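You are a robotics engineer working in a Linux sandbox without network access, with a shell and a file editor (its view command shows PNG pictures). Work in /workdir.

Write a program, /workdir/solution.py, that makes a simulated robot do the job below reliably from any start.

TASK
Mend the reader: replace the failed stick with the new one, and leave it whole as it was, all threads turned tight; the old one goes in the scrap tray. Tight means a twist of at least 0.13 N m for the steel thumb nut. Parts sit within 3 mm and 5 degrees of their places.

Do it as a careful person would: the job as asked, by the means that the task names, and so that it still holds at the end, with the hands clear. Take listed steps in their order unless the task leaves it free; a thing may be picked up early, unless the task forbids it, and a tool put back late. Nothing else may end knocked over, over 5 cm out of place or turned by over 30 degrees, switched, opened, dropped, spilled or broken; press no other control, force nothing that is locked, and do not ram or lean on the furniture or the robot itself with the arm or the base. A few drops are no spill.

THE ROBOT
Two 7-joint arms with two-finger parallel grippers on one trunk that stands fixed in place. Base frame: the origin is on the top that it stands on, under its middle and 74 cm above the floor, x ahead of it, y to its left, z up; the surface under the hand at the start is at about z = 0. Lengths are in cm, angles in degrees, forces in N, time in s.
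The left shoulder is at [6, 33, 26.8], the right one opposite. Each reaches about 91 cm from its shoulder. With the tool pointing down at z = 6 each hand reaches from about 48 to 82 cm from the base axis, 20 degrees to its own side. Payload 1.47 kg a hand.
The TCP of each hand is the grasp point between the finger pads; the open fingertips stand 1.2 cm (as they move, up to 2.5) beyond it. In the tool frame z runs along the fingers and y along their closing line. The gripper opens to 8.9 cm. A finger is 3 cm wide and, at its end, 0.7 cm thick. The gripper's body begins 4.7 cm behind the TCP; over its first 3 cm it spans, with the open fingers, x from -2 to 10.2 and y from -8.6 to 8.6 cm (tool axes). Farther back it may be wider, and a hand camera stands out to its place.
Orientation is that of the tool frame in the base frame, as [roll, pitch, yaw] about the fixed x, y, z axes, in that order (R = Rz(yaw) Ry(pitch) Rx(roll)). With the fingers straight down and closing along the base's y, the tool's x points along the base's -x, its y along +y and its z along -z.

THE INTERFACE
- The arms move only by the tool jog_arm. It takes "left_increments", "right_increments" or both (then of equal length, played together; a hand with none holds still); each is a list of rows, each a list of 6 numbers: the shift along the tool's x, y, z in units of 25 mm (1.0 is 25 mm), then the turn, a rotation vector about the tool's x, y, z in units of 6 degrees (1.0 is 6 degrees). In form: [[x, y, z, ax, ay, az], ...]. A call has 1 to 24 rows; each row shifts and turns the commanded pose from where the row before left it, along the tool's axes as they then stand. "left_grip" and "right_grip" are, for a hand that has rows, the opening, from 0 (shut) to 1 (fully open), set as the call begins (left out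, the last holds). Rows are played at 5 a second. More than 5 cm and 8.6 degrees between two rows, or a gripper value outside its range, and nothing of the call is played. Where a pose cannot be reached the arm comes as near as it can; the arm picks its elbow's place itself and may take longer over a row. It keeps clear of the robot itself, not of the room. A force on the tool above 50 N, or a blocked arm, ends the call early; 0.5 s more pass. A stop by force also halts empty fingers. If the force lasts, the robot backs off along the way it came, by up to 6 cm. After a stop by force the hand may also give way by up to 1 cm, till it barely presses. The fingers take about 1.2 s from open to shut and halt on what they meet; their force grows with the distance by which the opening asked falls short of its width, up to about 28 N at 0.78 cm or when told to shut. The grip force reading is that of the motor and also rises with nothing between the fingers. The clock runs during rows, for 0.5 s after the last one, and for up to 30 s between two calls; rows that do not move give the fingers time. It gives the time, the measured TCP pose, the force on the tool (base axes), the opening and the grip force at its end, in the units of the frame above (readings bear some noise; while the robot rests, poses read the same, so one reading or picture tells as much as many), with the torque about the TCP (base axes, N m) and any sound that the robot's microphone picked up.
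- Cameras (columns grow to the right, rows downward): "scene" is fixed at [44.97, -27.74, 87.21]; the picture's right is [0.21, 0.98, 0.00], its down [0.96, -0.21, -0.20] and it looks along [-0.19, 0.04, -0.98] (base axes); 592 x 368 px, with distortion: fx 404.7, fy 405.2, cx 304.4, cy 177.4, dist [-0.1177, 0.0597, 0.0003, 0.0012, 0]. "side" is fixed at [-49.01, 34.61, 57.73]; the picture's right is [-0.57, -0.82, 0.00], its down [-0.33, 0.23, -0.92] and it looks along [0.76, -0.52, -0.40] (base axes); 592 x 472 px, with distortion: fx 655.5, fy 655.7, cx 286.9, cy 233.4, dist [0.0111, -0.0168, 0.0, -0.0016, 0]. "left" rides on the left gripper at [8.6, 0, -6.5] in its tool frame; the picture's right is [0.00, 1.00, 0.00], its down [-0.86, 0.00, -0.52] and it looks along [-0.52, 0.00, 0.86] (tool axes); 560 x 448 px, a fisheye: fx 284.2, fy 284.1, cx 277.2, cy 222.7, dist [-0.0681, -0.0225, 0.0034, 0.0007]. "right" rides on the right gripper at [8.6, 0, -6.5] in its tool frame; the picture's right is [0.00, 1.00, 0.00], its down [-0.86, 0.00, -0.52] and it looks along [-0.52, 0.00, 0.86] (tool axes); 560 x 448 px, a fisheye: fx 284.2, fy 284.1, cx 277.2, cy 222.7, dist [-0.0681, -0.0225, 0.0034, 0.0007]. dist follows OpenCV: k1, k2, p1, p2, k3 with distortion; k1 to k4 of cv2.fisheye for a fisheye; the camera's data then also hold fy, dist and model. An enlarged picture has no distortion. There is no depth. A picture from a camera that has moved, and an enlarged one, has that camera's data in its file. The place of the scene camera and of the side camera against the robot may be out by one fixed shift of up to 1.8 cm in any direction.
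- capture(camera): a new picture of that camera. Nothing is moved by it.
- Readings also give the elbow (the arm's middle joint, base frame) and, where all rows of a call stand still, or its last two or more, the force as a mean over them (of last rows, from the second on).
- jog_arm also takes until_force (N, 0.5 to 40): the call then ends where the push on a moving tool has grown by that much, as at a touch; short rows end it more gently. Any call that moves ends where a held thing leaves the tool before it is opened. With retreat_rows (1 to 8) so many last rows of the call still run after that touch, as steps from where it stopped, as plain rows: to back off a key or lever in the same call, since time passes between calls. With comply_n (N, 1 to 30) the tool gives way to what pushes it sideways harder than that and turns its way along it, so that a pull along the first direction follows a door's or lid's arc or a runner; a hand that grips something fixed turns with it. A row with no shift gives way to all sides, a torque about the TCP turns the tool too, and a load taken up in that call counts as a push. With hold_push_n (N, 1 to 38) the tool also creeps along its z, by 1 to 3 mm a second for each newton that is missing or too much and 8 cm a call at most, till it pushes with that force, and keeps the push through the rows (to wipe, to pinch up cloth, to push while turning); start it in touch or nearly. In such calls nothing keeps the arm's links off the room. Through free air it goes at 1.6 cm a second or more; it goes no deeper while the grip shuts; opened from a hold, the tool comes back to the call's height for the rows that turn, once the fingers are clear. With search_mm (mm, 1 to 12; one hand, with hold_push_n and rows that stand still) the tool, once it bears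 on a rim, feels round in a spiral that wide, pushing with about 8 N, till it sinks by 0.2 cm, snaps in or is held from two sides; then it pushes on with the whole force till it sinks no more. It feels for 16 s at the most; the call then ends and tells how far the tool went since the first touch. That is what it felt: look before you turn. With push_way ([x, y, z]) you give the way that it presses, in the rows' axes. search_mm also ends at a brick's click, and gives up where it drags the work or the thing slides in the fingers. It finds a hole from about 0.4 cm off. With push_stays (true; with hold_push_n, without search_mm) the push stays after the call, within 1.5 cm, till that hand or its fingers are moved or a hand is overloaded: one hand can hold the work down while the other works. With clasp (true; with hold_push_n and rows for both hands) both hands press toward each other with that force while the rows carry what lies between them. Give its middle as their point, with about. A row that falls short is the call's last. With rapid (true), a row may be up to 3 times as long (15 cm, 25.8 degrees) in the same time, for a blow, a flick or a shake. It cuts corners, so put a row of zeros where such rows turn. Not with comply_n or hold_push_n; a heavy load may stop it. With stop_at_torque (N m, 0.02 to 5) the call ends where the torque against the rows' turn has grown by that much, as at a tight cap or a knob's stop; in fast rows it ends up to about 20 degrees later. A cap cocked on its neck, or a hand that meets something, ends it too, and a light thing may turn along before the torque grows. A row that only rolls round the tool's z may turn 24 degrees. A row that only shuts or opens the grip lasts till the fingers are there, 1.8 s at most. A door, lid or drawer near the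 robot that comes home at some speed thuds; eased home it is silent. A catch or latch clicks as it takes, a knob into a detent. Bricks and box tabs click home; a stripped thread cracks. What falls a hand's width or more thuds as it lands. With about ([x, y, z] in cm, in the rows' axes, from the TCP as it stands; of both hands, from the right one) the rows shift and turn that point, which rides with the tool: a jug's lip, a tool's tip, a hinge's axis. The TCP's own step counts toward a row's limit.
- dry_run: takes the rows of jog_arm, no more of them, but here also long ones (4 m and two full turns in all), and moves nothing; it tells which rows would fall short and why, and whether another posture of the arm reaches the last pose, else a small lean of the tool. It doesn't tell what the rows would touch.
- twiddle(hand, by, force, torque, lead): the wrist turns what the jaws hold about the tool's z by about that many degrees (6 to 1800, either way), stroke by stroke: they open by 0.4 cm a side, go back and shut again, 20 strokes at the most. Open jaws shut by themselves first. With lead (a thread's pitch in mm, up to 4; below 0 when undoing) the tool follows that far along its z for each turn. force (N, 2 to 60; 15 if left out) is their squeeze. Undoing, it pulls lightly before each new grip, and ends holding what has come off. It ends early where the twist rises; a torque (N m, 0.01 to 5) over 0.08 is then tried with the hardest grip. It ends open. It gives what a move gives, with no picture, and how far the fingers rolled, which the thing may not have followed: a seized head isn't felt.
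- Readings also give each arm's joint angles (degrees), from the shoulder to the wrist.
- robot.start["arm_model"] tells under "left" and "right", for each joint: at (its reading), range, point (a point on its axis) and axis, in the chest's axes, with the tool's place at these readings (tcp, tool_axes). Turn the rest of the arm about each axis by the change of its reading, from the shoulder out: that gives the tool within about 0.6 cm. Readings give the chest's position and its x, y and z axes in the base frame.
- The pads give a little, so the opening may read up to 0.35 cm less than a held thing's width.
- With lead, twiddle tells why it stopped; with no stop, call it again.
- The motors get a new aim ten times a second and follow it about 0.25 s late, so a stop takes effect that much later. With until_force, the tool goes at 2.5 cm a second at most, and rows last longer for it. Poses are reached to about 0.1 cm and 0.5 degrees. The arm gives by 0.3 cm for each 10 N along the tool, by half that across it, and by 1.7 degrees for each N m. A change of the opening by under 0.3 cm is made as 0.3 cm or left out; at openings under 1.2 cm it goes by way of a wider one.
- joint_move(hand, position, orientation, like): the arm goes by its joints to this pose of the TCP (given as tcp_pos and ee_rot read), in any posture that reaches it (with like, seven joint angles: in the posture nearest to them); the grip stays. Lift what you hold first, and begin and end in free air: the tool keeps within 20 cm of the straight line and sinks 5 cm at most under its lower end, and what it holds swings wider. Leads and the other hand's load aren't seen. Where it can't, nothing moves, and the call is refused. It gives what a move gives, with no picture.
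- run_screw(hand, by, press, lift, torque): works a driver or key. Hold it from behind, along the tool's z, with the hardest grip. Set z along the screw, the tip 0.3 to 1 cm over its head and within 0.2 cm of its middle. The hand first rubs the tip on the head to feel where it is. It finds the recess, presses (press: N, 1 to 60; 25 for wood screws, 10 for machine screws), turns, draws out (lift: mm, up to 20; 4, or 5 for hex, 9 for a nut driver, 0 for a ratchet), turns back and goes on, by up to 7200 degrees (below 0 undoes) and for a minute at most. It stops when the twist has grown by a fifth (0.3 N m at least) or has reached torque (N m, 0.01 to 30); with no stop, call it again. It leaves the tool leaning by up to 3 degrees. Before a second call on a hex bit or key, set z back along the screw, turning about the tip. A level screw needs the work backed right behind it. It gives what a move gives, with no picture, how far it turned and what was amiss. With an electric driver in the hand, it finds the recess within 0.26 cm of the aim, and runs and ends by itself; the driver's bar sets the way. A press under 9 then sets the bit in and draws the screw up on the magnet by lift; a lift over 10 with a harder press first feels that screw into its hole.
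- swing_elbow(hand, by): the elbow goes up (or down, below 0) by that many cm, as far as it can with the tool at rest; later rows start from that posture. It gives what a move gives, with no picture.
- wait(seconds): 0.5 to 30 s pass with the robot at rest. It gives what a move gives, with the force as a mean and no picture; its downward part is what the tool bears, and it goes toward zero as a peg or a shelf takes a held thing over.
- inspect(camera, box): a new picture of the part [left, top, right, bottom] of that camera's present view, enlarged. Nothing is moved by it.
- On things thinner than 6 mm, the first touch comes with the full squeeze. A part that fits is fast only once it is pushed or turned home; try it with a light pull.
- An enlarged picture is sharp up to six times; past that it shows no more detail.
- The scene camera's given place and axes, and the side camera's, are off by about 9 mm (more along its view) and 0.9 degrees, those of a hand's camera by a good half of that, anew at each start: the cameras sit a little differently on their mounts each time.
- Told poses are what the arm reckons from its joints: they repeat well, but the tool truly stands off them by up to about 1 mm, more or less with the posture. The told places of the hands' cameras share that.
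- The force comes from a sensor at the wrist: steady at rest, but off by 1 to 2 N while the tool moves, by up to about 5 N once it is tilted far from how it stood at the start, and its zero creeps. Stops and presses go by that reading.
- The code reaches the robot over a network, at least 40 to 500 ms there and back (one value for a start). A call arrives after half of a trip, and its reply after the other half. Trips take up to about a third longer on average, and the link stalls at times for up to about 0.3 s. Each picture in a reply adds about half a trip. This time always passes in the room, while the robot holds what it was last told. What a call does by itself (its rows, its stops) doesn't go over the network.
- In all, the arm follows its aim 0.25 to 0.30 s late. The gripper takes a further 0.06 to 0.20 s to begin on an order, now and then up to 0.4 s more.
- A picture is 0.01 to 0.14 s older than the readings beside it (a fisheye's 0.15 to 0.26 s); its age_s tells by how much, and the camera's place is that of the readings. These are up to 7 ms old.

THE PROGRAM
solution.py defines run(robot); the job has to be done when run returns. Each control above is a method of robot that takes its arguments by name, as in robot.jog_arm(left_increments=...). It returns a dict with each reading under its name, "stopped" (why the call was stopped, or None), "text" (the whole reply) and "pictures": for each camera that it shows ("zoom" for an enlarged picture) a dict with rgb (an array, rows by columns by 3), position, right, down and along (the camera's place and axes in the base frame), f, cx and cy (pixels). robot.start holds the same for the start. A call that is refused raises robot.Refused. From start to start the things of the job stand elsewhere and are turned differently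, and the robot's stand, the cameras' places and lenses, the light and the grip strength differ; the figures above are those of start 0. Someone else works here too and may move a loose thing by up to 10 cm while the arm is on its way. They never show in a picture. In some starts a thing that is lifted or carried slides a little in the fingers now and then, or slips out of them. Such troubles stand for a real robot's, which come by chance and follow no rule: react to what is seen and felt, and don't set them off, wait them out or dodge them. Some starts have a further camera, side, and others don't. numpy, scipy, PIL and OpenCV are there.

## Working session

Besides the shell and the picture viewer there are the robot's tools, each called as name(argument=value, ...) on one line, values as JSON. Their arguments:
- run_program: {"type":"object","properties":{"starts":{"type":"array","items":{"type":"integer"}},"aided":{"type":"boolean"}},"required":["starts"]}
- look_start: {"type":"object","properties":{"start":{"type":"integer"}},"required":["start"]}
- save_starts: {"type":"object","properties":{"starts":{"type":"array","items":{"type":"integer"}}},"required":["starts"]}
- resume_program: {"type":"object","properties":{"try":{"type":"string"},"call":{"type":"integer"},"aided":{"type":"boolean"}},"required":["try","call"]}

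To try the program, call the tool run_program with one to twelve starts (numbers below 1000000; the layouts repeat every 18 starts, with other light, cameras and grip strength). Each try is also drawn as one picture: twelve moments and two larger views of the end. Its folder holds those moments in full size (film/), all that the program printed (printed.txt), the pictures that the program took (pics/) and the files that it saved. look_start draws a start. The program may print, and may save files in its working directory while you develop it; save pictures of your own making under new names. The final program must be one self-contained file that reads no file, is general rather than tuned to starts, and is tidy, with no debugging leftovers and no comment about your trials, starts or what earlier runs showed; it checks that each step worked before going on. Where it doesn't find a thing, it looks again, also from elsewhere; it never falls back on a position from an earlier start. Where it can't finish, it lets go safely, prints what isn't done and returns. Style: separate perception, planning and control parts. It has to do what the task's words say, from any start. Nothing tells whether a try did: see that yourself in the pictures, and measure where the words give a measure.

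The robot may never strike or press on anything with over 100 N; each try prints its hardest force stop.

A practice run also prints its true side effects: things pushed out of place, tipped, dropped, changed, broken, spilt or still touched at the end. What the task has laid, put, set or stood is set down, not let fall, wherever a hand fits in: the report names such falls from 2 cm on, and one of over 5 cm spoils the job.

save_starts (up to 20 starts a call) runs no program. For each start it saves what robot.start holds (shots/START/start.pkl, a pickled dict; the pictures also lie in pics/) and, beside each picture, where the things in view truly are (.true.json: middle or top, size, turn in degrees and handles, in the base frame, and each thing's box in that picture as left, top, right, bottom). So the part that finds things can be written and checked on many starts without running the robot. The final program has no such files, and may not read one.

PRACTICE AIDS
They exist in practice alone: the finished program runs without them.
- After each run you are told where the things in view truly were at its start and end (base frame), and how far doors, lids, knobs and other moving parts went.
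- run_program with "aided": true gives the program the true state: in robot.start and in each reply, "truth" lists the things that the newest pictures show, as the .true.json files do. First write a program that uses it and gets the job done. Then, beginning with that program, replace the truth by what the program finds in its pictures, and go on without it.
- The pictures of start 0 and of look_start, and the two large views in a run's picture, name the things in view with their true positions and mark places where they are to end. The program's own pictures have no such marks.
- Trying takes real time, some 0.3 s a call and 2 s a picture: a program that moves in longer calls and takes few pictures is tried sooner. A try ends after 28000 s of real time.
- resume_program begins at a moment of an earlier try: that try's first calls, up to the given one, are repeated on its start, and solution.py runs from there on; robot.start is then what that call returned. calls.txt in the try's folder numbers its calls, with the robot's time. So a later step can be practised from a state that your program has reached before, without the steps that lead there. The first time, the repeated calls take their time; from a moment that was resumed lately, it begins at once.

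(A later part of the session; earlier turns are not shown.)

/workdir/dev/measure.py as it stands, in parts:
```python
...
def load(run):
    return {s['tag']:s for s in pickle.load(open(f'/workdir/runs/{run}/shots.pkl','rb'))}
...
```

```bash
cd /workdir && cat dev/lib.py dev/t_search.py dev/truth.py
```

```text
import numpy as np, cv2, pickle, json
from scipy.spatial.transform import Rotation as Rot
np.set_printoptions(precision=3,suppress=True,linewidth=160)
def rz(d): return Rot.from_euler('z',d,degrees=True).as_matrix()
def ry(d): return Rot.from_euler('y',d,degrees=True).as_matrix()
def rx(d): return Rot.from_euler('x',d,degrees=True).as_matrix()
def tool(az,tilt=0):
    """camera side (tool x) toward azimuth az; tilt>0 leans the wrist toward the camera side, <0 away from it"""
    return rz(az)@ry(tilt)@np.diag([1.,-1,-1])
class Bot:
    def __init__(s,robot):
        s.r=robot; s.last=dict(robot.start); s.shots=[]; s.truth=robot.start.get('truth')
    def call(s,name,**k):
        r=getattr(s.r,name)(**k)
        for a,b in r.items(): s.last[a]=b
        if r.get('truth'): s.truth=r['truth']
        return r
    def pose(s,h):
        return np.array(s.last[h+'_tcp_pos']),Rot.from_euler('xyz',s.last[h+'_ee_rot'],degrees=True).as_matrix()
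    def rows(s,p0,R0,p1,R1,step=3.,astep=7.,turn=None):
        rv=Rot.from_matrix(R0.T@R1).as_rotvec() if turn is None else turn
        n=int(max(1,np.ceil(np.linalg.norm(p1-p0)/step),np.ceil(np.degrees(np.linalg.norm(rv))/astep)))
        out=[];R=R0;dR=Rot.from_rotvec(rv/n).as_matrix()
        for i in range(n):
            out.append(list(R.T@(p1-p0)/n/2.5)+list(np.degrees(rv)/n/6)); R=R@dR
        return [[float(x) for x in r] for r in out]
    def go(s,h,p=None,R=None,grip=None,step=3.,astep=7.,fine=0,**k):
        p0,R0=s.pose(h); p=p0 if p is None else np.array(p,float); R=R0 if R is None else R
        rows=s.rows(p0,R0,p,R,step,astep)
        for i in range(0,len(rows),24):
            kw={h+'_increments':rows[i:i+24]}
            if grip is not None: kw[h+'_grip']=grip
            r=s.call('jog_arm',**kw,**k)
            if r['stopped']: print('  STOP',h,r['stopped']); return r
        for _ in range(fine):
            r=s.go(h,p,R)
        return r
    def grip(s,h,w,n=1):
        return s.call('jog_arm',**{h+'_increments':[[0]*6]*n,h+'_grip':float(w)/8.9})
    def jm(s,h,p,R,like=None):
        k={} if like is None else {'like':[float(x) for x in like]}
        return s.call('joint_move',hand=h,position=[float(x) for x in p],orientation=[float(x) for x in Rot.from_matrix(R).as_euler('xyz',degrees=True)],**k)
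    def say(s,h,tag=''):
        L=s.last
        print(tag,h[0],'t',L['time_s'],'p',L[h+'_tcp_pos'],'r',L[h+'_ee_rot'],'F',L[h+'_force'],'T',L[h+'_wrist_torque'],'w',L[h+'_grip_width'],'ff',L[h+'_finger_force'],'q',L[h+'_joint angles'])
    def extra(s,r):
        ls=[l for l in r['text'].split('\n') if not l.startswith(('left_','right_','time_s','chest'))]
        if ls: print('   >>',' | '.join(ls))
    def thing(s,name):
        return [t for t in s.truth if t['name']==name and 'centre' in t]
    def show(s,*names):
        for t in s.truth:
            if t['name'] in names and 'centre' in t: print('   T',t['name'],t['centre'],t['yaw'],t['tilt'],t['foot_top_z'])
    def snap(s,cam,tag,box=None):
        r=s.call('capture',camera=cam) if box is None else s.call('inspect',camera=cam,box=[int(x) for x in box])
        pic=r['pictures'][cam if box is None else 'zoom']
        rec=dict(pic=pic,tag=tag,cam=cam,truth=r.get('truth'),state={k:v for k,v in s.last.items() if k.startswith(('left_','right_'))})
        s.shots.append(rec)
        cv2.imwrite(f's_{tag}.png',pic['rgb'][:,:,::-1])
        pickle.dump(s.shots,open('shots.pkl','wb'))
        if box is None: s.last['cam_'+cam]=pic
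        return pic
    def zoom(s,cam,tag,P,rad):
        if cam in('left','right'):
            p,R=s.pose(cam); c=dict(s.hand0); c.update(position=p+R@[8.6,0,-6.5],right=R@[0,1,0],down=R@[-0.856,0,-0.517],along=R@[-0.517,0,0.856])
        else: c=s.cams[cam]
        uv=project(c,np.array([P],float))[0]; d=np.linalg.norm(np.array(P)-c['position']); r=rad/d*c['f']
        H,Wd=c["rgb"].shape[:2]; return s.snap(cam,tag,np.clip([uv[0]-r,uv[1]-r*.8,uv[0]+r,uv[1]+r*.8],0,[Wd,H,Wd,H]))
    def setcams(s,start):
        s.cams=pickle.load(open(f'/workdir/shots/{start}/start.pkl','rb'))['pictures']; s.hand0=s.cams['left']
def project(c,P):
    Q=(P-c['position'])@np.array([c['right'],c['down'],c['along']]).T
    x,y=Q[:,0]/Q[:,2],Q[:,1]/Q[:,2]; m=c.get('model'); d=c.get('dist')
    if m=='fisheye':
        r=np.hypot(Q[:,0],Q[:,1])+1e-12; t=np.arctan2(r,Q[:,2]); td=t*(1+d[0]*t**2+d[1]*t**4+d[2]*t**6+d[3]*t**8); x,y=Q[:,0]/r*td,Q[:,1]/r*td
    elif m=='radial':
        r2=x*x+y*y; k=1+d[0]*r2+d[1]*r2**2+d[4]*r2**3
        x,y=x*k+2*d[2]*x*y+d[3]*(r2+2*x*x),y*k+d[2]*(r2+2*y*y)+2*d[3]*x*y
    return np.c_[c['f']*x+c['cx'],c.get('fy',c['f'])*y+c['cy']]
Z=[[0.]*6]
def tipz(w): return 1.2+np.sqrt(5.5**2-(w/2-.9)**2)-4.2
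class Kin:
    def __init__(s,m,chest):
        s.q0=np.radians(m['at']); s.lim=np.radians(m['range']); s.pt=np.array(m['point'])+chest; s.ax=np.array(m['axis']); s.ax/=np.linalg.norm(s.ax,axis=1)[:,None]
        s.tcp=np.array(m['tcp'])+chest; s.R=np.array(m['tool_axes']).T
    def fk(s,q):
        R=np.eye(3);t=np.zeros(3);P=[];A=[]
        Rs=Rot.from_rotvec(s.ax*(q-s.q0)[:,None]).as_matrix()
        for i in range(7):
            P.append(R@s.pt[i]+t);A.append(R@s.ax[i])
            t=t+R@(s.pt[i]-Rs[i]@s.pt[i]);R=R@Rs[i]
        return R@s.tcp+t,R@s.R,np.array(P),np.array(A)
    def ik(s,q,p,R,n=30):
        q=q.copy()
        for _ in range(n):
            t,Rc,P,A=s.fk(q); e=np.r_[(p-t)/20,Rot.from_matrix(R@Rc.T).as_rotvec()]
            if np.linalg.norm(e)<1e-4: break
            J=np.vstack([np.cross(A,t-P).T/20,A.T]); d=J.T@np.linalg.solve(J@J.T+1e-4*np.eye(6),e)
            q+=d*min(1,.3/np.abs(d).max())
        return q,np.linalg.norm(e)
def mv(b,h,p=None,R=None,grip=None,step=3.,astep=7.,fine=0,**k):
    """checked move; picks the turn's way by joint 7"""
    p0,R0=b.pose(h); p=p0 if p is None else np.array(p,float); R=R0 if R is None else R
    rv=Rot.from_matrix(R0.T@R).as_rotvec(); a=np.linalg.norm(rv)
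    if a>.3:
        K=b.kin[h]; best=[]
        for v in (rv,rv*(1-2*np.pi/a)):
            q=np.radians(b.last[h+'_joint angles'])
            for f in np.linspace(0,1,25)[1:]: q,_=K.ik(q,p0+f*(p-p0),R0@Rot.from_rotvec(v*f).as_matrix())
            best.append(abs(q[6]))
        if best[0]>np.radians(172) and best[1]<best[0]: rv=rv*(1-2*np.pi/a)
    rows=b.rows(p0,R0,p,R,step,astep,turn=rv)
    for i in range(0,len(rows),24):
        kw={h+'_increments':rows[i:i+24]}
        if grip is not None: kw[h+'_grip']=grip/8.9
        r=b.call('jog_arm',**kw,**k)
        if r['stopped']:
            print('  STOP',h,r['stopped'][:90])
            if not k: raise RuntimeError('stopped')
            return r
    for _ in range(fine): r=b.go(h,p,R)
    p1,R1=b.pose(h)
    if not k and (np.linalg.norm(p1-p)>.5 or Rot.from_matrix(R1.T@R).magnitude()>.05):
        b.say(h,'NOT THERE'); b.extra(r); print(p); raise RuntimeError('not there')
    return r
def mk(robot,start):
    b=Bot(robot); b.setcams(start); s=pickle.load(open(f'/workdir/shots/{start}/start.pkl','rb'))
    b.kin={h:Kin(s['arm_model'][h],np.array([0,0,26.8])) for h in ('left','right')}
    return b
import sys,pickle,time,glob
for f in sorted(glob.glob('/workdir/src/[0-2]*.py')): exec(open(f).read())
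sys.path.insert(0,'/workdir/dev'); from truth import things
np.set_printoptions(precision=2,suppress=True,linewidth=170)
for i in range(18):
    s=pickle.load(open(f'/workdir/shots/{i}/start.pkl','rb')); T={t['name']:t for t in things(i) if 'centre' in t}
    p=s['pictures']['scene']; v=View(p,camera_pose(p)); out=[]; t0=time.time()
    for name,tn,z in (('hood','fan hood',2.6),('tray','scrap tray',0),('new stick','new stick',0)):
        C=search(v,SHAPES[name],z,(32,-20),45); R=[identify(v,SHAPES[name],c) for c in C]
        t=T[tn]; d=[np.linalg.norm(place_of(f.pose)[:2]-t['centre'][:2]) for _,f in R]
        out.append(name+' '+' '.join(f'{r:.2f}/{dd:.0f}' for (r,_),dd in zip(R,d))+f' yaw {wrap(yaw_of(R[0][1].pose)-t["yaw"]):.0f}')
    print(i,' | '.join(out),round(time.time()-t0,1))
import json,glob,sys
def things(i):
    out={}
    for f in sorted(glob.glob(f'/workdir/shots/{i}/pics/*.true.json')):
        for t in json.load(open(f))['things']:
            key=(t['name'],tuple(t.get('centre',t.get('top'))))
            out[key]=t
    return list(out.values())
if __name__=='__main__':
  names=set()
  for i in range(18):
    print('---',i)
    oth=set()
    for t in things(i):
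        if t['name'] in('reader base','new stick','scrap tray','reader leaflet','failed stick','fan hood') and 'centre' in t:
            print('  ',t['name'],t['centre'],t['size'],t['yaw'])
        elif 'centre' in t: oth.add(t['name'])
    print('  ',sorted(oth))
```

View /workdir/dev/scenes0.png

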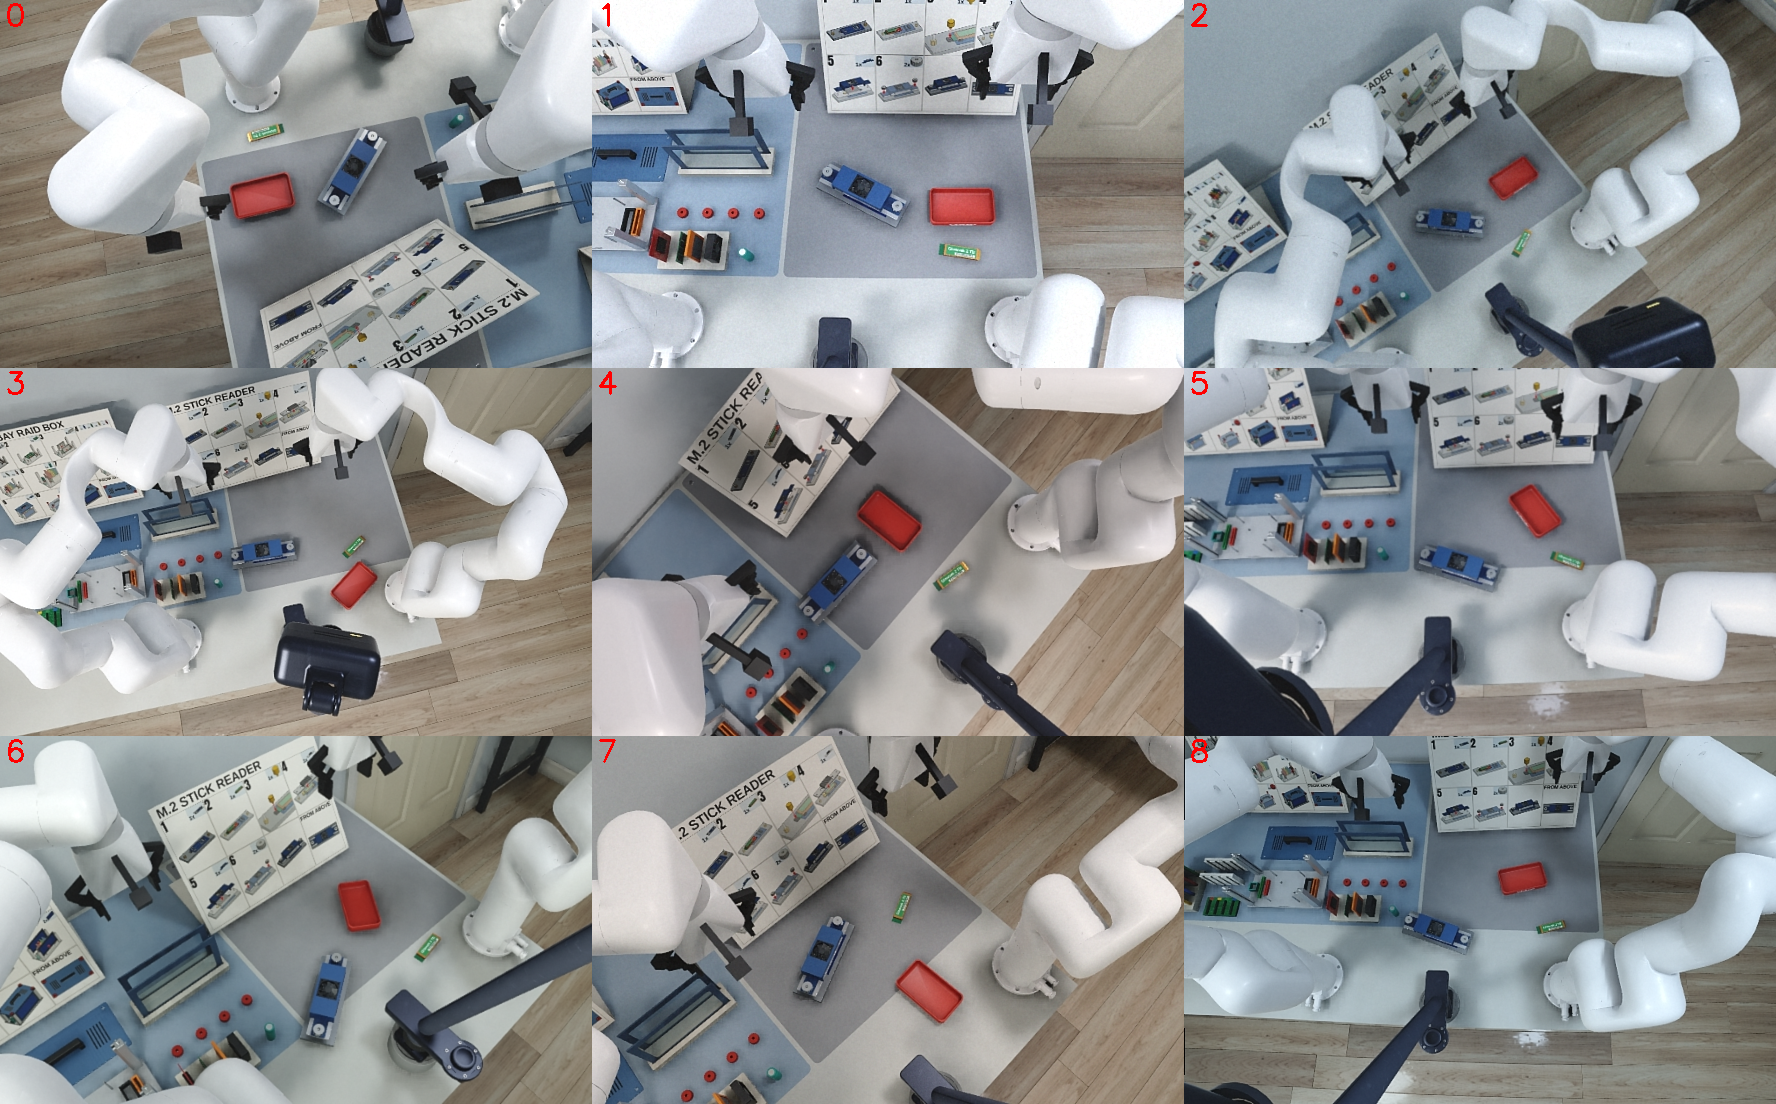

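View /workdir/dev/scenes1.png

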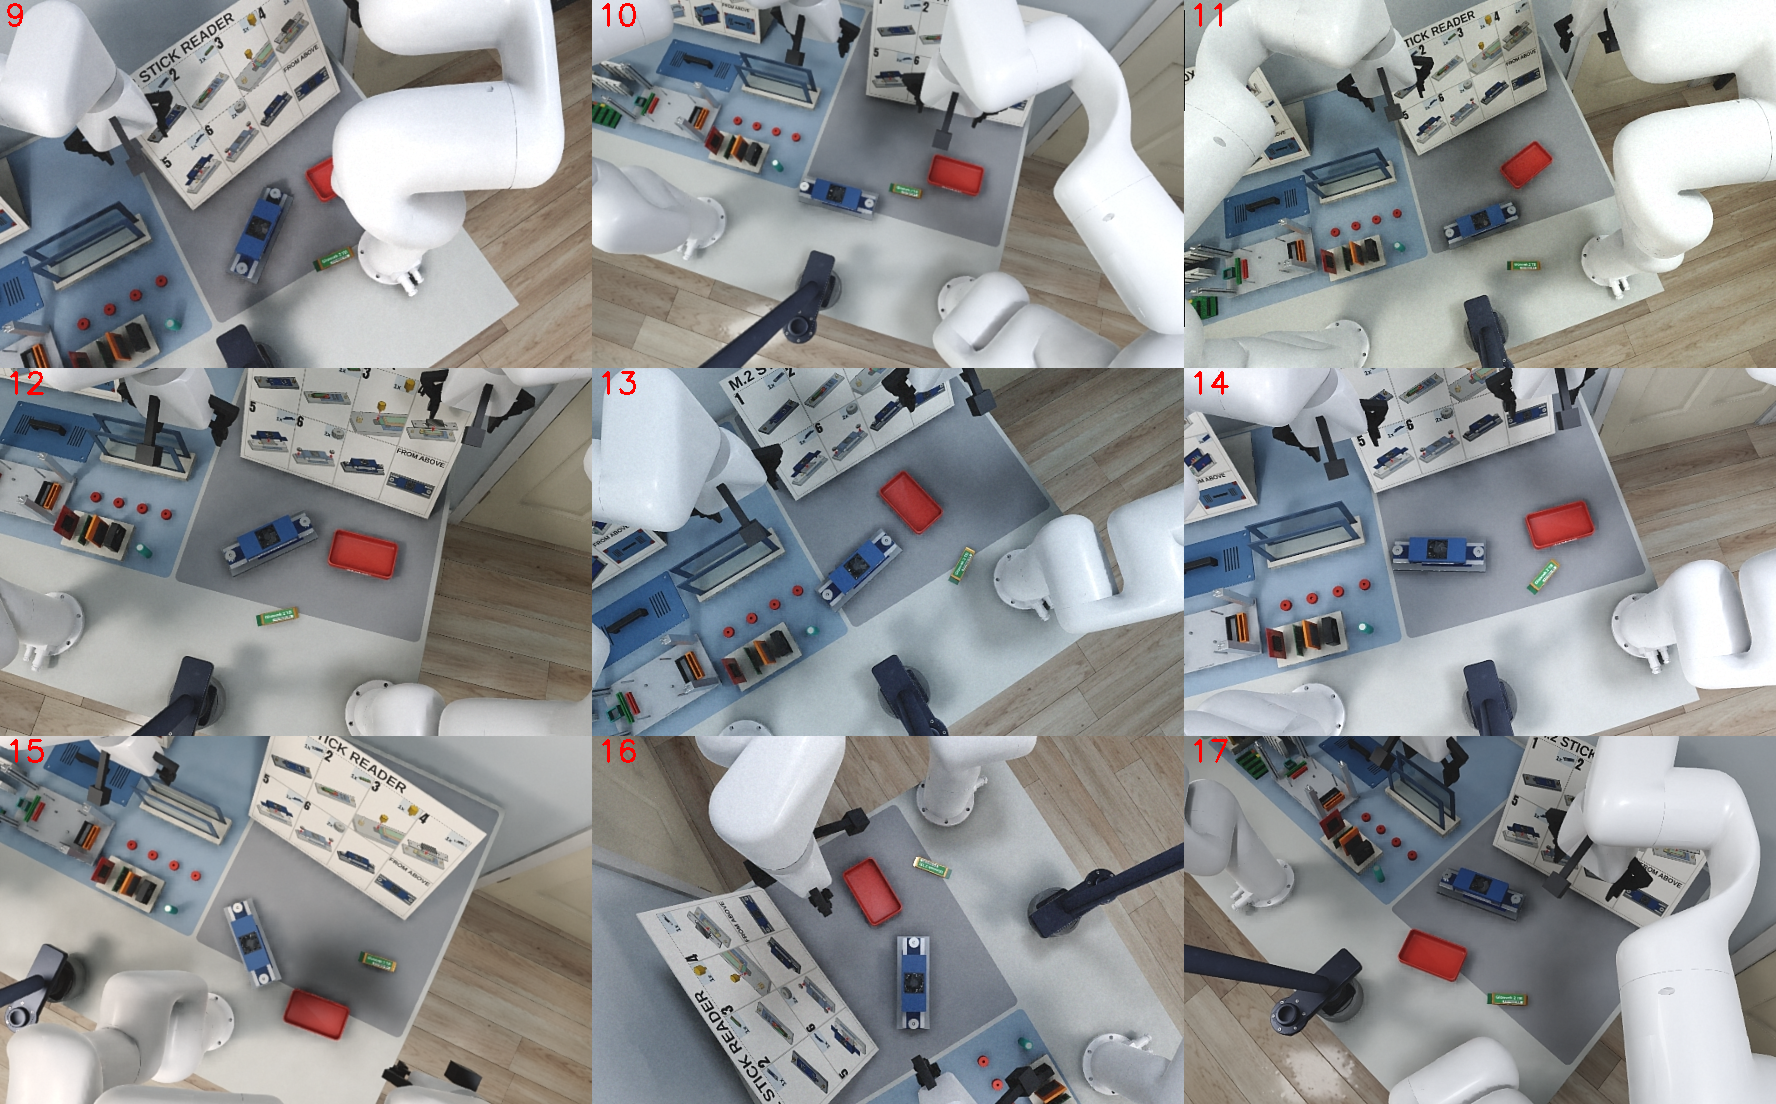

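```bash
cd /workdir && cat dev/measure.py dev/m1.py dev/mont.py; python3 dev/truth.py | head -120; python3 -c "
import pickle
s=pickle.load(open('shots/1/start.pkl','rb'))
print(s['arm_model']); print([k for k in s])
"
```

```text
import sys,pickle
exec(open('/workdir/src/00_head.py').read()); exec(open('/workdir/dev/shapes0.py').read()); exec(open('/workdir/src/20_vision.py').read())
np.set_printoptions(precision=3,suppress=True,linewidth=170)
def toolpose(st,h):
    T=shift(*st[h+'_tcp_pos']); T[:3,:3]=Rotation.from_euler('xyz',st[h+'_ee_rot'],degrees=True).as_matrix(); return T
def tipz(w): return 1.2+np.sqrt(5.5**2-(w/2-.9)**2)-4.2
def screens(T,w):
    t=tipz(w); out=[]
    for s in (1,-1):
        out.append(Solid.box((-1.6,1.6),sorted((s*w/2,s*(w/2+.75))),(t-4.7,t)))
        out.append(Solid.box((-1.,1.),sorted((s*w/2,s*(w/2+2.))),(t-5.5,t-1.15)))
    return [o.grown(.3).moved(T) for o in out]
def load(run):
    return {s['tag']:s for s in pickle.load(open(f'/workdir/runs/{run}/shots.pkl','rb'))}
def mkview(s,mount=None):
    h=s['cam']; T=toolpose(s['state'],h)
    if mount is None: mount=inverse(T)@camera_pose(s['pic'])
    return View(s['pic'],T@mount,screens(T,s['state'][h+'_grip_width']),T)
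def draw(view,shape,pose,k=1.6,name=''):
    o=Outline(view,shape,pose,3); im=cv2.resize(view.rgb[:,:,::-1],None,fx=k,fy=k,interpolation=cv2.INTER_CUBIC)
    if len(o.points):
        e,s=o.nearest_edges(np.zeros(len(o.points)),1.5)
        for p,ee,ss in zip(o.pixels,e,s):
            cv2.circle(im,tuple(int(v) for v in ((p+.5)*k-.5)*16),20,(0,255,0) if abs(ee)<1 and ss>.35 else (0,0,255),-1,cv2.LINE_AA,4)
    cv2.putText(im,name,(3,14),0,.5,(0,255,255),1)
    return im
def sheet(ims,cols,out='/workdir/dev/m.png'):
    h=max(i.shape[0] for i in ims); w=max(i.shape[1] for i in ims)
    ims=[np.pad(i,((0,h-i.shape[0]),(0,w-i.shape[1]),(0,0))) for i in ims]
    while len(ims)%cols: ims.append(np.zeros_like(ims[0]))
    cv2.imwrite(out,np.vstack([np.hstack(ims[i:i+cols]) for i in range(0,len(ims),cols)]))
def adjust(obs,build,D,free,mounts,poses,widths=(6,4,3,2,1.5,1.5),fixmount=False,verbose=True):
    """obs: list of (view, mountkey, shapekey, posekey); build(D)->dict of shapes; joint fit of dims, mounts, flat poses"""
    from scipy.optimize import least_squares
    D=dict(D); mounts=dict(mounts); poses=dict(poses); mk=[] if fixmount else list(mounts); pk=list(poses)
    for width in widths:
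        shapes=build(D); M=[]
        for v,m,sk,p in obs:
            v.pose=v.tool@mounts[m]; sh=shapes[sk]
            o=Outline(v,sh,poses[p],3*width); eye=carry(inverse(poses[p]),v.eye)
            allp=sh.edges_for(eye)[0]; idx=np.array([np.argmin(np.abs(allp-q).sum(1)) for q in o.points],int)
            e,s=o.nearest_edges(np.zeros(len(idx)),width); M.append((o,idx,eye,e,np.sqrt(robust_weights(e,s,2*width)*o.weights)))
        def unpack(x):
            d=dict(D); i=0
            for k in free: d[k]+=x[i]; i+=1
            ms=dict(mounts)
            for k in mk: ms[k]=nudge(mounts[k],x[i:i+6]); i+=6
            ps={}
            for k in pk: ps[k]=nudge(poses[k],[x[i],x[i+1],0,0,0,x[i+2]]); i+=3
            return d,ms,ps
        def res(x):
            d,ms,ps=unpack(x); shs=build(d); out=[]
            for (v,m,sk,p),(o,idx,eye,e,w) in zip(obs,M):
                pts=shs[sk].edges_for(eye)[0]
                if len(pts)!=len(shapes[sk].edges_for(eye)[0]): pts=shapes[sk].edges_for(eye)[0]
                o.points=pts[idx]; out.append(w*(o.offsets_at(ps[p],v.tool@ms[m])-e))
            return np.r_[np.concatenate(out),3*x]
        n=len(free)+6*len(mk)+3*len(pk); x=np.zeros(n); r0=res(x)
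        J=np.column_stack([(res(1e-4*a)-r0)/1e-4 for a in np.eye(n)]); C=np.linalg.inv(J.T@J); x=-C@J.T@r0
        D,mounts,poses=unpack(x); rms=np.sqrt(np.mean((r0+J@x)**2))
    if verbose:
        print('rms',rms); print({k:f'{D[k]:.3f}({np.sqrt(C[i,i]):.3f})' for i,k in enumerate(free)})
        for k in pk: print('pose',k,place_of(poses[k]),round(yaw_of(poses[k]),2))
    for v,m,sk,p in obs: v.pose=v.tool@mounts[m]
    return D,mounts,poses
exec(open('/workdir/dev/measure.py').read())
S=load('008_start1')
M=[between(np.eye(4),inverse(toolpose(s['state'],s['cam']))@camera_pose(s['pic'])) for s in S.values()]
print(np.mean(M,0),np.std(M,0))
D=dict(plate_x=9.4,plate_y=3.3,plate_z=1.1,top_x=5.6,top_y=2.4,top_z=5.0,fan=1.8,ear_x=9.,ear_y=1.3,ear_z=2.9,sink_y=2.2,nut_r=1.05,nut_z=4.0,bore=.3)
def build(D):
    s=Shape()
    s.loop(rectangle(-D['plate_x'],D['plate_x'],D['plate_y']),D['plate_z']); s.block(rectangle(-D['plate_x'],D['plate_x'],D['plate_y']),0,D['plate_z'])
    s.loop(rectangle(-D['top_x'],D['top_x'],D['top_y']),D['top_z'],trim=.2); s.block(rectangle(-D['top_x'],D['top_x'],D['top_y']),2.6,D['top_z'])
    s.loop(rectangle(-D['fan'],D['fan'],D['fan']),D['top_z'])
    s.loop(rectangle(-D['ear_x'],D['ear_x'],D['ear_y']),D['ear_z'],trim=.2); s.block(rectangle(-D['ear_x'],D['ear_x'],D['ear_y']),2.6,D['ear_z'])
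    s.loop(rectangle(-9,9,D['sink_y']),2.6,trim=.2); s.block(rectangle(-9,9,D['sink_y']),2.2,2.6)
    for x in (-8,8):
        s.circle(x,0,D['nut_z'],D['nut_r']); s.circle(x,0,D['nut_z'],D['bore']); s.block(polygon(x,0,1.05),2.9,D['nut_z'])
    return s

D.update(fan=2.0)
sh=build(D); ims=[]
tags=['gz0','gz1','gz3','gz4','gz5','gz6','gz2']
M0=inverse(toolpose(S['gz0']['state'],'right'))@camera_pose(S['gz0']['pic'])
V=[mkview(S[t],M0) for t in tags]; P=[]
for t,v in zip(tags,V):
    f=fit_shape([v],sh,flat(32.9,-3.1,0,-117),(1,1,1,0,0,2),(0,0,0,1,1,0)); print(t,between(flat(32.9,-3.1,0,-117),f.pose),f.seen,f.found); P.append(f.pose)
M,pose,rms=fit_mount(V[:5],sh,P[:5],M0); print(between(M0,M),place_of(pose),yaw_of(pose),rms)
D,ms,ps=adjust([(v,'r','a','p') for v in V],lambda D:{'a':build(D)},D,[k for k in D if k not in('top_z',)],{'r':M},{'p':pose})
print(between(M0,ms['r'])); pickle.dump(ms['r'],open('/workdir/dev/mount_r1.pkl','wb'))
sheet([draw(v,build(D),ps['p'],1.15,t) for t,v in zip(tags,V) if t!='gz5'],3)
import sys,cv2,numpy as np,os
def mont(files,out,cols=3,w=592,h=476):
    ims=[]
    for f in files:
        im=cv2.imread(f)
        s=min(w/im.shape[1],h/im.shape[0])
        im=cv2.resize(im,None,fx=s,fy=s,interpolation=cv2.INTER_CUBIC if s>1 else cv2.INTER_AREA)
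        c=np.zeros((h,w,3),np.uint8); c[:im.shape[0],:im.shape[1]]=im[:h,:w]
        cv2.putText(c,os.path.basename(f)[:-4],(3,14),0,0.5,(0,255,255),1)
        ims.append(c)
    while len(ims)%cols: ims.append(np.zeros((h,w,3),np.uint8))
    cv2.imwrite(out,np.vstack([np.hstack(ims[i:i+cols]) for i in range(0,len(ims),cols)]))
if __name__=='__main__':
    a=sys.argv[1:]
    out=a[0]; cols=int(a[1]); w,h=map(int,a[2].split('x'))
    mont(a[3:],out,cols,w,h)
--- 0
   reader base [30.0, -15.5, 2.0] [18.8, 6.6, 3.9] -44.0
   fan hood [30.0, -15.5, 3.8] [18.0, 4.8, 2.4] -44.0
   new stick [17.2, -32.2, 0.4] [2.2, 0.8, 8.2] 3.0
   scrap tray [31.2, -35.6, 1.1] [13.0, 7.5, 2.2] 91.0
   reader leaflet [58.5, -18.2, 13.3] [42.0, 19.3, 26.5] -76.0
   ['backup cell', 'case fan', 'heat sink', 'red thumb nut', 'side panel', 'side panel holder', 'steel thumb nut']
--- 1
   reader base [32.9, -3.1, 2.0] [18.8, 6.6, 3.9] -117.0
   fan hood [32.9, -3.1, 3.8] [18.0, 4.8, 2.4] -117.0
   new stick [20.9, -22.6, 0.4] [2.2, 0.8, 8.2] -9.0
   scrap tray [30.0, -23.3, 1.1] [13.0, 7.5, 2.2] -90.0
   ['backup cell', 'case fan', 'heat sink', 'red thumb nut', 'side panel', 'side panel holder', 'steel thumb nut']
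--- 2
   reader base [29.4, -1.4, 2.0] [18.8, 6.6, 3.9] -131.0
   fan hood [29.4, -1.4, 3.8] [18.0, 4.8, 2.4] -131.0
   new stick [13.7, -14.3, 0.4] [2.2, 0.8, 8.2] 26.0
   scrap tray [30.0, -23.3, 1.1] [13.0, 7.5, 2.2] -90.0
   reader leaflet [59.4, -4.2, 13.3] [42.0, 19.3, 26.5] -83.0
   ['backup cell', 'case fan', 'heat sink', 'red thumb nut', 'side panel', 'side panel holder', 'steel thumb nut']
--- 3
   reader base [25.8, 5.0, 2.0] [18.8, 6.6, 3.9] -93.0
   fan hood [25.8, 5.0, 3.8] [18.0, 4.8, 2.4] -93.0
   new stick [22.4, -21.6, 0.4] [2.2, 0.8, 8.2] 33.0
   ['backup cell', 'case fan', 'dust filter', 'heat sink', 'red thumb nut', 'side panel', 'side panel holder', 'steel thumb nut']
--- 4
   reader base [30.1, 5.2, 2.0] [18.8, 6.6, 3.9] -92.0
   fan hood [30.1, 5.2, 3.8] [18.0, 4.8, 2.4] -92.0
   new stick [12.5, -11.9, 0.4] [2.2, 0.8, 8.2] -13.0
   reader leaflet [56.2, -15.0, 13.3] [42.0, 19.3, 26.5] -85.0
   scrap tray [30.2, -12.1, 1.1] [13.0, 7.5, 2.2] 2.0
   ['backup cell', 'case fan', 'heat sink', 'red thumb nut', 'side panel', 'side panel holder', 'steel thumb nut']
--- 5
   reader base [21.0, -3.7, 2.0] [18.8, 6.6, 3.9] -110.0
   fan hood [21.0, -3.7, 3.8] [18.0, 4.8, 2.4] -110.0
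   new stick [21.9, -29.5, 0.4] [2.2, 0.8, 8.2] -24.0
   scrap tray [35.0, -22.6, 1.1] [13.0, 7.5, 2.2] -149.0
   ['backup cell', 'case fan', 'heat sink', 'red thumb nut', 'side panel', 'side panel holder', 'steel thumb nut']
--- 6
   reader base [18.1, 5.8, 2.0] [18.8, 6.6, 3.9] -55.0
   fan hood [18.1, 5.8, 3.8] [18.0, 4.8, 2.4] -55.0
   new stick [12.8, -19.3, 0.4] [2.2, 0.8, 8.2] 9.0
   failed stick [18.3, 5.5, 1.8] [2.2, 0.8, 8.2] 35.0
   ['heat sink', 'red thumb nut', 'retaining plug', 'side panel', 'side panel holder', 'steel thumb nut']
--- 7
   reader base [36.9, -3.7, 2.0] [18.8, 6.6, 3.9] -64.0
   fan hood [36.9, -3.7, 3.8] [18.0, 4.8, 2.4] -64.0
   new stick [34.5, -24.7, 0.4] [2.2, 0.8, 8.2] 27.0
   failed stick [37.1, -3.9, 1.8] [2.2, 0.8, 8.2] 26.0
   ['backup cell', 'case fan', 'dust filter', 'heat sink', 'red thumb nut', 'side panel', 'side panel holder', 'steel thumb nut']
--- 8
   reader base [19.3, 2.0, 2.0] [18.8, 6.6, 3.9] -108.0
   fan hood [19.3, 2.0, 3.8] [18.0, 4.8, 2.4] -108.0
   new stick [21.9, -29.2, 0.4] [2.2, 0.8, 8.2] 15.0
   reader leaflet [61.9, -15.9, 13.3] [42.0, 19.3, 26.5] -85.0
   ['case fan', 'dust filter', 'heat sink', 'red thumb nut', 'side panel', 'side panel holder', 'steel thumb nut']
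--- 9
   reader base [22.1, -12.9, 2.0] [18.8, 6.6, 3.9] -52.0
   fan hood [22.1, -12.9, 3.8] [18.0, 4.8, 2.4] -52.0
   new stick [10.5, -22.9, 0.4] [2.2, 0.8, 8.2] -8.0
   reader leaflet [47.3, -21.9, 13.3] [42.0, 19.3, 26.5] -78.0
   scrap tray [25.0, -33.3, 1.1] [13.0, 7.5, 2.2] -90.0
   ['backup cell', 'heat sink', 'red thumb nut', 'side panel', 'side panel holder', 'steel thumb nut']
--- 10
   reader base [21.5, 2.7, 2.0] [18.8, 6.6, 3.9] -88.0
   fan hood [21.5, 2.7, 3.8] [18.0, 4.8, 2.4] -88.0
   new stick [27.9, -12.6, 0.4] [2.2, 0.8, 8.2] 3.0
   failed stick [21.5, 2.4, 1.8] [2.2, 0.8, 8.2] 2.0
   scrap tray [35.0, -23.3, 1.1] [13.0, 7.5, 2.2] -90.0
   ['backup cell', 'heat sink', 'red thumb nut', 'side panel', 'side panel holder', 'steel thumb nut']
--- 11
   reader base [24.2, -6.5, 2.0] [18.8, 6.6, 3.9] -87.0
   fan hood [24.2, -6.5, 3.8] [18.0, 4.8, 2.4] -87.0
   new stick [11.3, -13.2, 0.4] [2.2, 0.8, 8.2] -18.0
   reader leaflet [61.4, -14.4, 13.3] [42.0, 19.3, 26.5] -78.0
   scrap tray [35.7, -22.7, 1.1] [13.0, 7.5, 2.2] 111.0
   ['backup cell', 'case fan', 'heat sink', 'red thumb nut', 'side panel', 'side panel holder', 'steel thumb nut']
--- 12
   reader base [32.8, -4.5, 2.0] [18.8, 6.6, 3.9] -50.0
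   fan hood [32.8, -4.5, 3.8] [18.0, 4.8, 2.4] -50.0
   new stick [18.9, -10.0, 0.4] [2.2, 0.8, 8.2] 26.0
   failed stick [33.0, -4.7, 1.8] [2.2, 0.8, 8.2] 40.0
   reader leaflet [57.7, -14.8, 13.3] [42.0, 19.3, 26.5] -96.0
   scrap tray [35.0, -23.3, 1.1] [13.0, 7.5, 2.2] -90.0
   ['backup cell', 'case fan', 'heat sink', 'red thumb nut', 'side panel', 'steel thumb nut']
--- 13
   reader base [25.6, -4.8, 2.0] [18.8, 6.6, 3.9] -78.0
   fan hood [25.6, -4.8, 3.8] [18.0, 4.8, 2.4] -78.0
   new stick [15.1, -23.6, 0.4] [2.2, 0.8, 8.2] 29.0
   reader leaflet [56.1, -21.5, 13.3] [42.0, 19.3, 26.5] -88.0
   ['backup cell', 'case fan', 'heat sink', 'red thumb nut', 'side panel', 'side panel holder', 'steel thumb nut']
--- 14
   reader base [30.4, 2.1, 2.0] [18.8, 6.6, 3.9] -106.0
   fan hood [30.4, 2.1, 3.8] [18.0, 4.8, 2.4] -106.0
   new stick [20.7, -17.0, 0.4] [2.2, 0.8, 8.2] 33.0
   reader leaflet [59.1, -7.6, 13.3] [42.0, 19.3, 26.5] -85.0
   scrap tray [30.0, -23.3, 1.1] [13.0, 7.5, 2.2] -90.0
   ['backup cell', 'heat sink', 'red thumb nut', 'side panel', 'side panel holder', 'steel thumb nut']
--- 15
   reader base [25.6, -34.8, 2.0] [18.8, 6.6, 3.9] -134.0
   fan hood [25.6, -34.8, 3.8] [18.0, 4.8, 2.4] -134.0
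   new stick [33.8, -61.1, 0.4] [2.2, 0.8, 8.2] 8.0
   ['controller card', 'dust filter', 'heat sink', 'red thumb nut', 'side panel', 'side panel holder', 'steel thumb nut']
--- 16
   reader base [32.4, -2.9, 2.0] [18.8, 6.6, 3.9] -121.0
   fan hood [32.4, -2.9, 3.8] [18.0, 4.8, 2.4] -121.0
   new stick [16.4, -21.3, 0.4] [2.2, 0.8, 8.2] 38.0
   scrap tray [30.0, -23.3, 1.1] [13.0, 7.5, 2.2] -90.0
   reader leaflet [57.1, -14.8, 13.3] [42.0, 19.3, 26.5] -84.0
   ['backup cell', 'case fan', 'heat sink', 'red thumb nut', 'side panel', 'side panel holder', 'steel thumb nut']
--- 17
   reader base [36.8, -5.4, 2.0] [18.8, 6.6, 3.9] -69.0
   fan hood [36.8, -5.4, 3.8] [18.0, 4.8, 2.4] -69.0
   new stick [22.9, -25.4, 0.4] [2.2, 0.8, 8.2] 39.0
   reader leaflet [60.9, -17.9, 13.3] [42.0, 19.3, 26.5] -81.0
   ['backup cell', 'case fan', 'dust filter', 'heat sink', 'red thumb nut', 'side panel', 'side panel holder', 'steel thumb nut']
{'left': {'at': [44.46, -16.32, -7.37, 122.88, -2.16, 73.33, -141.96], 'range': [[-175.0, 175.0], [-116.0, 118.0], [-175.0, 175.0], [-3.0, 181.0], [-175.0, 175.0], [-95.0, 178.0], [-175.0, 175.0]], 'point': [[6.0, 33.0, 0.0], [6.0, 33.0, 0.0], [0.12, 38.77, 28.12], [4.16, 35.75, 29.59], [31.94, 14.41, 27.18], [31.94, 14.41, 27.18], [37.93, 9.73, 17.47]], 'axis': [[0.0, 0.0, -1.0], [0.7004, 0.7137, 0.0], [0.2006, -0.1968, -0.9597], [0.6068, 0.794, -0.036], [-0.7548, 0.5899, 0.287], [0.6158, 0.7879, 0.0001], [0.0, -0.0001, 1.0]], 'slides': [False, False, False, False, False, False, False], 'tcp': [37.93, 9.73, 2.49], 'tool_axes': [[-1.0, -0.0005, 0.0], [-0.0005, 1.0, 0.0001], [0.0, 0.0001, -1.0]]}, 'right': {'at': [72.01, -46.79, -39.97, 126.16, -27.95, 92.74, -139.31], 'range': [[-175.0, 175.0], [-116.0, 118.0], [-175.0, 175.0], [-3.0, 181.0], [-175.0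, 175.0], [-95.0, 178.0], [-175.0, 175.0]], 'point': [[6.0, -33.0, 0.0], [6.0, -33.0, 0.0], [-0.6, -53.31, 20.06], [3.46, -51.73, 23.0], [31.51, -32.38, 31.45], [31.51, -32.38, 31.45], [37.27, -27.42, 21.74]], 'axis': [[0.0, 0.0, 1.0], [-0.9511, 0.3089, 0.0], [-0.2251, -0.6933, 0.6846], [-0.5931, 0.655, 0.4682], [0.757, 0.6517, 0.0471], [-0.6525, 0.7578, 0.0001], [-0.0006, -0.0004, -1.0]], 'slides': [False, False, False, False, False, False, False], 'tcp': [37.26, -27.43, 6.76], 'tool_axes': [[-1.0, -0.0006, 0.0006], [-0.0006, 1.0, -0.0004], [-0.0006, -0.0004, -1.0]]}}
['stopped', 'text', 'time_s', 'left_tcp_pos', 'left_ee_rot', 'left_force', 'left_wrist_torque', 'left_grip_width', 'left_finger_force', 'left_joint angles', 'left_elbow', 'right_tcp_pos', 'right_ee_rot', 'right_force', 'right_wrist_torque', 'right_grip_width', 'right_finger_force', 'right_joint angles', 'right_elbow', 'chest position', 'chest axes', 'pictures', 'arm_model']
```

```bash
cd /workdir && cat > dev/truth.py <<'E'
import json,glob,sys
import numpy as np
def things(i):
    out={}
    for f in sorted(glob.glob(f'/workdir/shots/{i}/pics/*.true.json')):
        for t in json.load(open(f))['things']:
            key=(t['name'],tuple(t.get('centre',t.get('top'))))
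            out[key]=t
    return list(out.values())
E
python3 - <<'E'
import sys; sys.path.insert(0,'/workdir/dev')
from truth import things
for i in (3,6,7,8,13,15,17):
    print(i,[t for t in things(i) if t['name']=='scrap tray'])
for t in things(6): print({k:v for k,v in t.items() if k in('name','centre','top','size','yaw')})
E
```

```text
3 [{'name': 'scrap tray', 'top': [10.8, -18.5, 0.4], 'size': [12.2, 6.7], 'yaw': -55.0}]
6 [{'name': 'scrap tray', 'top': [30.6, -15.4, 0.4], 'size': [12.2, 6.7], 'yaw': -32.0}]
7 [{'name': 'scrap tray', 'top': [15.9, -14.6, 0.4], 'size': [12.2, 6.7], 'yaw': 4.0}]
8 [{'name': 'scrap tray', 'top': [35.8, -21.1, 0.4], 'size': [12.2, 6.7], 'yaw': -76.0}]
13 [{'name': 'scrap tray', 'top': [32.2, -21.7, 0.4], 'size': [12.2, 6.7], 'yaw': 10.0}]
15 [{'name': 'scrap tray', 'top': [17.9, -53.9, 0.4], 'size': [12.2, 6.7], 'yaw': 96.0}]
17 [{'name': 'scrap tray', 'top': [19.3, -7.9, 0.4], 'size': [12.2, 6.7], 'yaw': 111.0}]
{'name': 'reader base', 'centre': [18.1, 5.8, 2.0], 'size': [18.8, 6.6, 3.9], 'yaw': -55.0}
{'name': 'heat sink', 'centre': [18.1, 5.8, 3.1], 'size': [18.0, 4.4, 1.7], 'yaw': -55.0}
{'name': 'fan hood', 'centre': [18.1, 5.8, 3.8], 'size': [18.0, 4.8, 2.4], 'yaw': -55.0}
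{'name': 'new stick', 'centre': [12.8, -19.3, 0.4], 'size': [2.2, 0.8, 8.2], 'yaw': 9.0}
{'name': 'retaining plug', 'centre': [15.7, 9.2, 1.8], 'size': [1.5, 1.5, 2.1], 'yaw': -55.0}
{'name': 'steel thumb nut', 'centre': [13.5, 12.3, 3.5], 'size': [2.2, 2.2, 1.1], 'yaw': -55.0}
{'name': 'steel thumb nut', 'centre': [22.7, -0.8, 3.5], 'size': [2.2, 2.2, 1.1], 'yaw': -55.0}
{'name': 'failed stick', 'centre': [18.3, 5.5, 1.8], 'size': [2.2, 0.8, 8.2], 'yaw': 35.0}
{'name': 'scrap tray', 'top': [30.6, -15.4, 0.4], 'size': [12.2, 6.7], 'yaw': -32.0}
{'name': 'side panel', 'centre': [42.1, 26.7, 5.8], 'size': [19.1, 0.3, 10.9], 'yaw': -90.0}
{'name': 'side panel', 'centre': [38.5, 26.7, 5.8], 'size': [19.1, 0.3, 10.9], 'yaw': -90.0}
{'name': 'side panel holder', 'centre': [40.0, 26.7, 0.8], 'size': [20.6, 6.2, 1.6], 'yaw': -90.0}
{'name': 'red thumb nut', 'centre': [28.5, 29.2, 0.6], 'size': [2.2, 2.2, 1.1], 'yaw': -90.0}
{'name': 'red thumb nut', 'centre': [28.5, 23.7, 0.6], 'size': [2.2, 2.2, 1.1], 'yaw': -90.0}
{'name': 'red thumb nut', 'centre': [28.5, 34.7, 0.6], 'size': [2.2, 2.2, 1.1], 'yaw': -90.0}
{'name': 'red thumb nut', 'centre': [28.5, 18.2, 0.6], 'size': [2.2, 2.2, 1.1], 'yaw': -90.0}
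```

```bash
cd /workdir && ls shots/*/pics/*side.png | tr '\n' ' '; python3 dev/mont.py dev/m.png 3 592x472 $(ls shots/*/pics/*side.png | head -6)
```

```text
shots/0/pics/000_side.png shots/1/pics/000_side.png shots/10/pics/000_side.png shots/11/pics/000_side.png shots/12/pics/000_side.png shots/13/pics/000_side.png shots/14/pics/000_side.png shots/15/pics/000_side.png shots/16/pics/000_side.png shots/17/pics/000_side.png shots/2/pics/000_side.png shots/3/pics/000_side.png shots/4/pics/000_side.png shots/5/pics/000_side.png shots/6/pics/000_side.png shots/7/pics/000_side.png shots/8/pics/000_side.png shots/9/pics/000_side.png 
```

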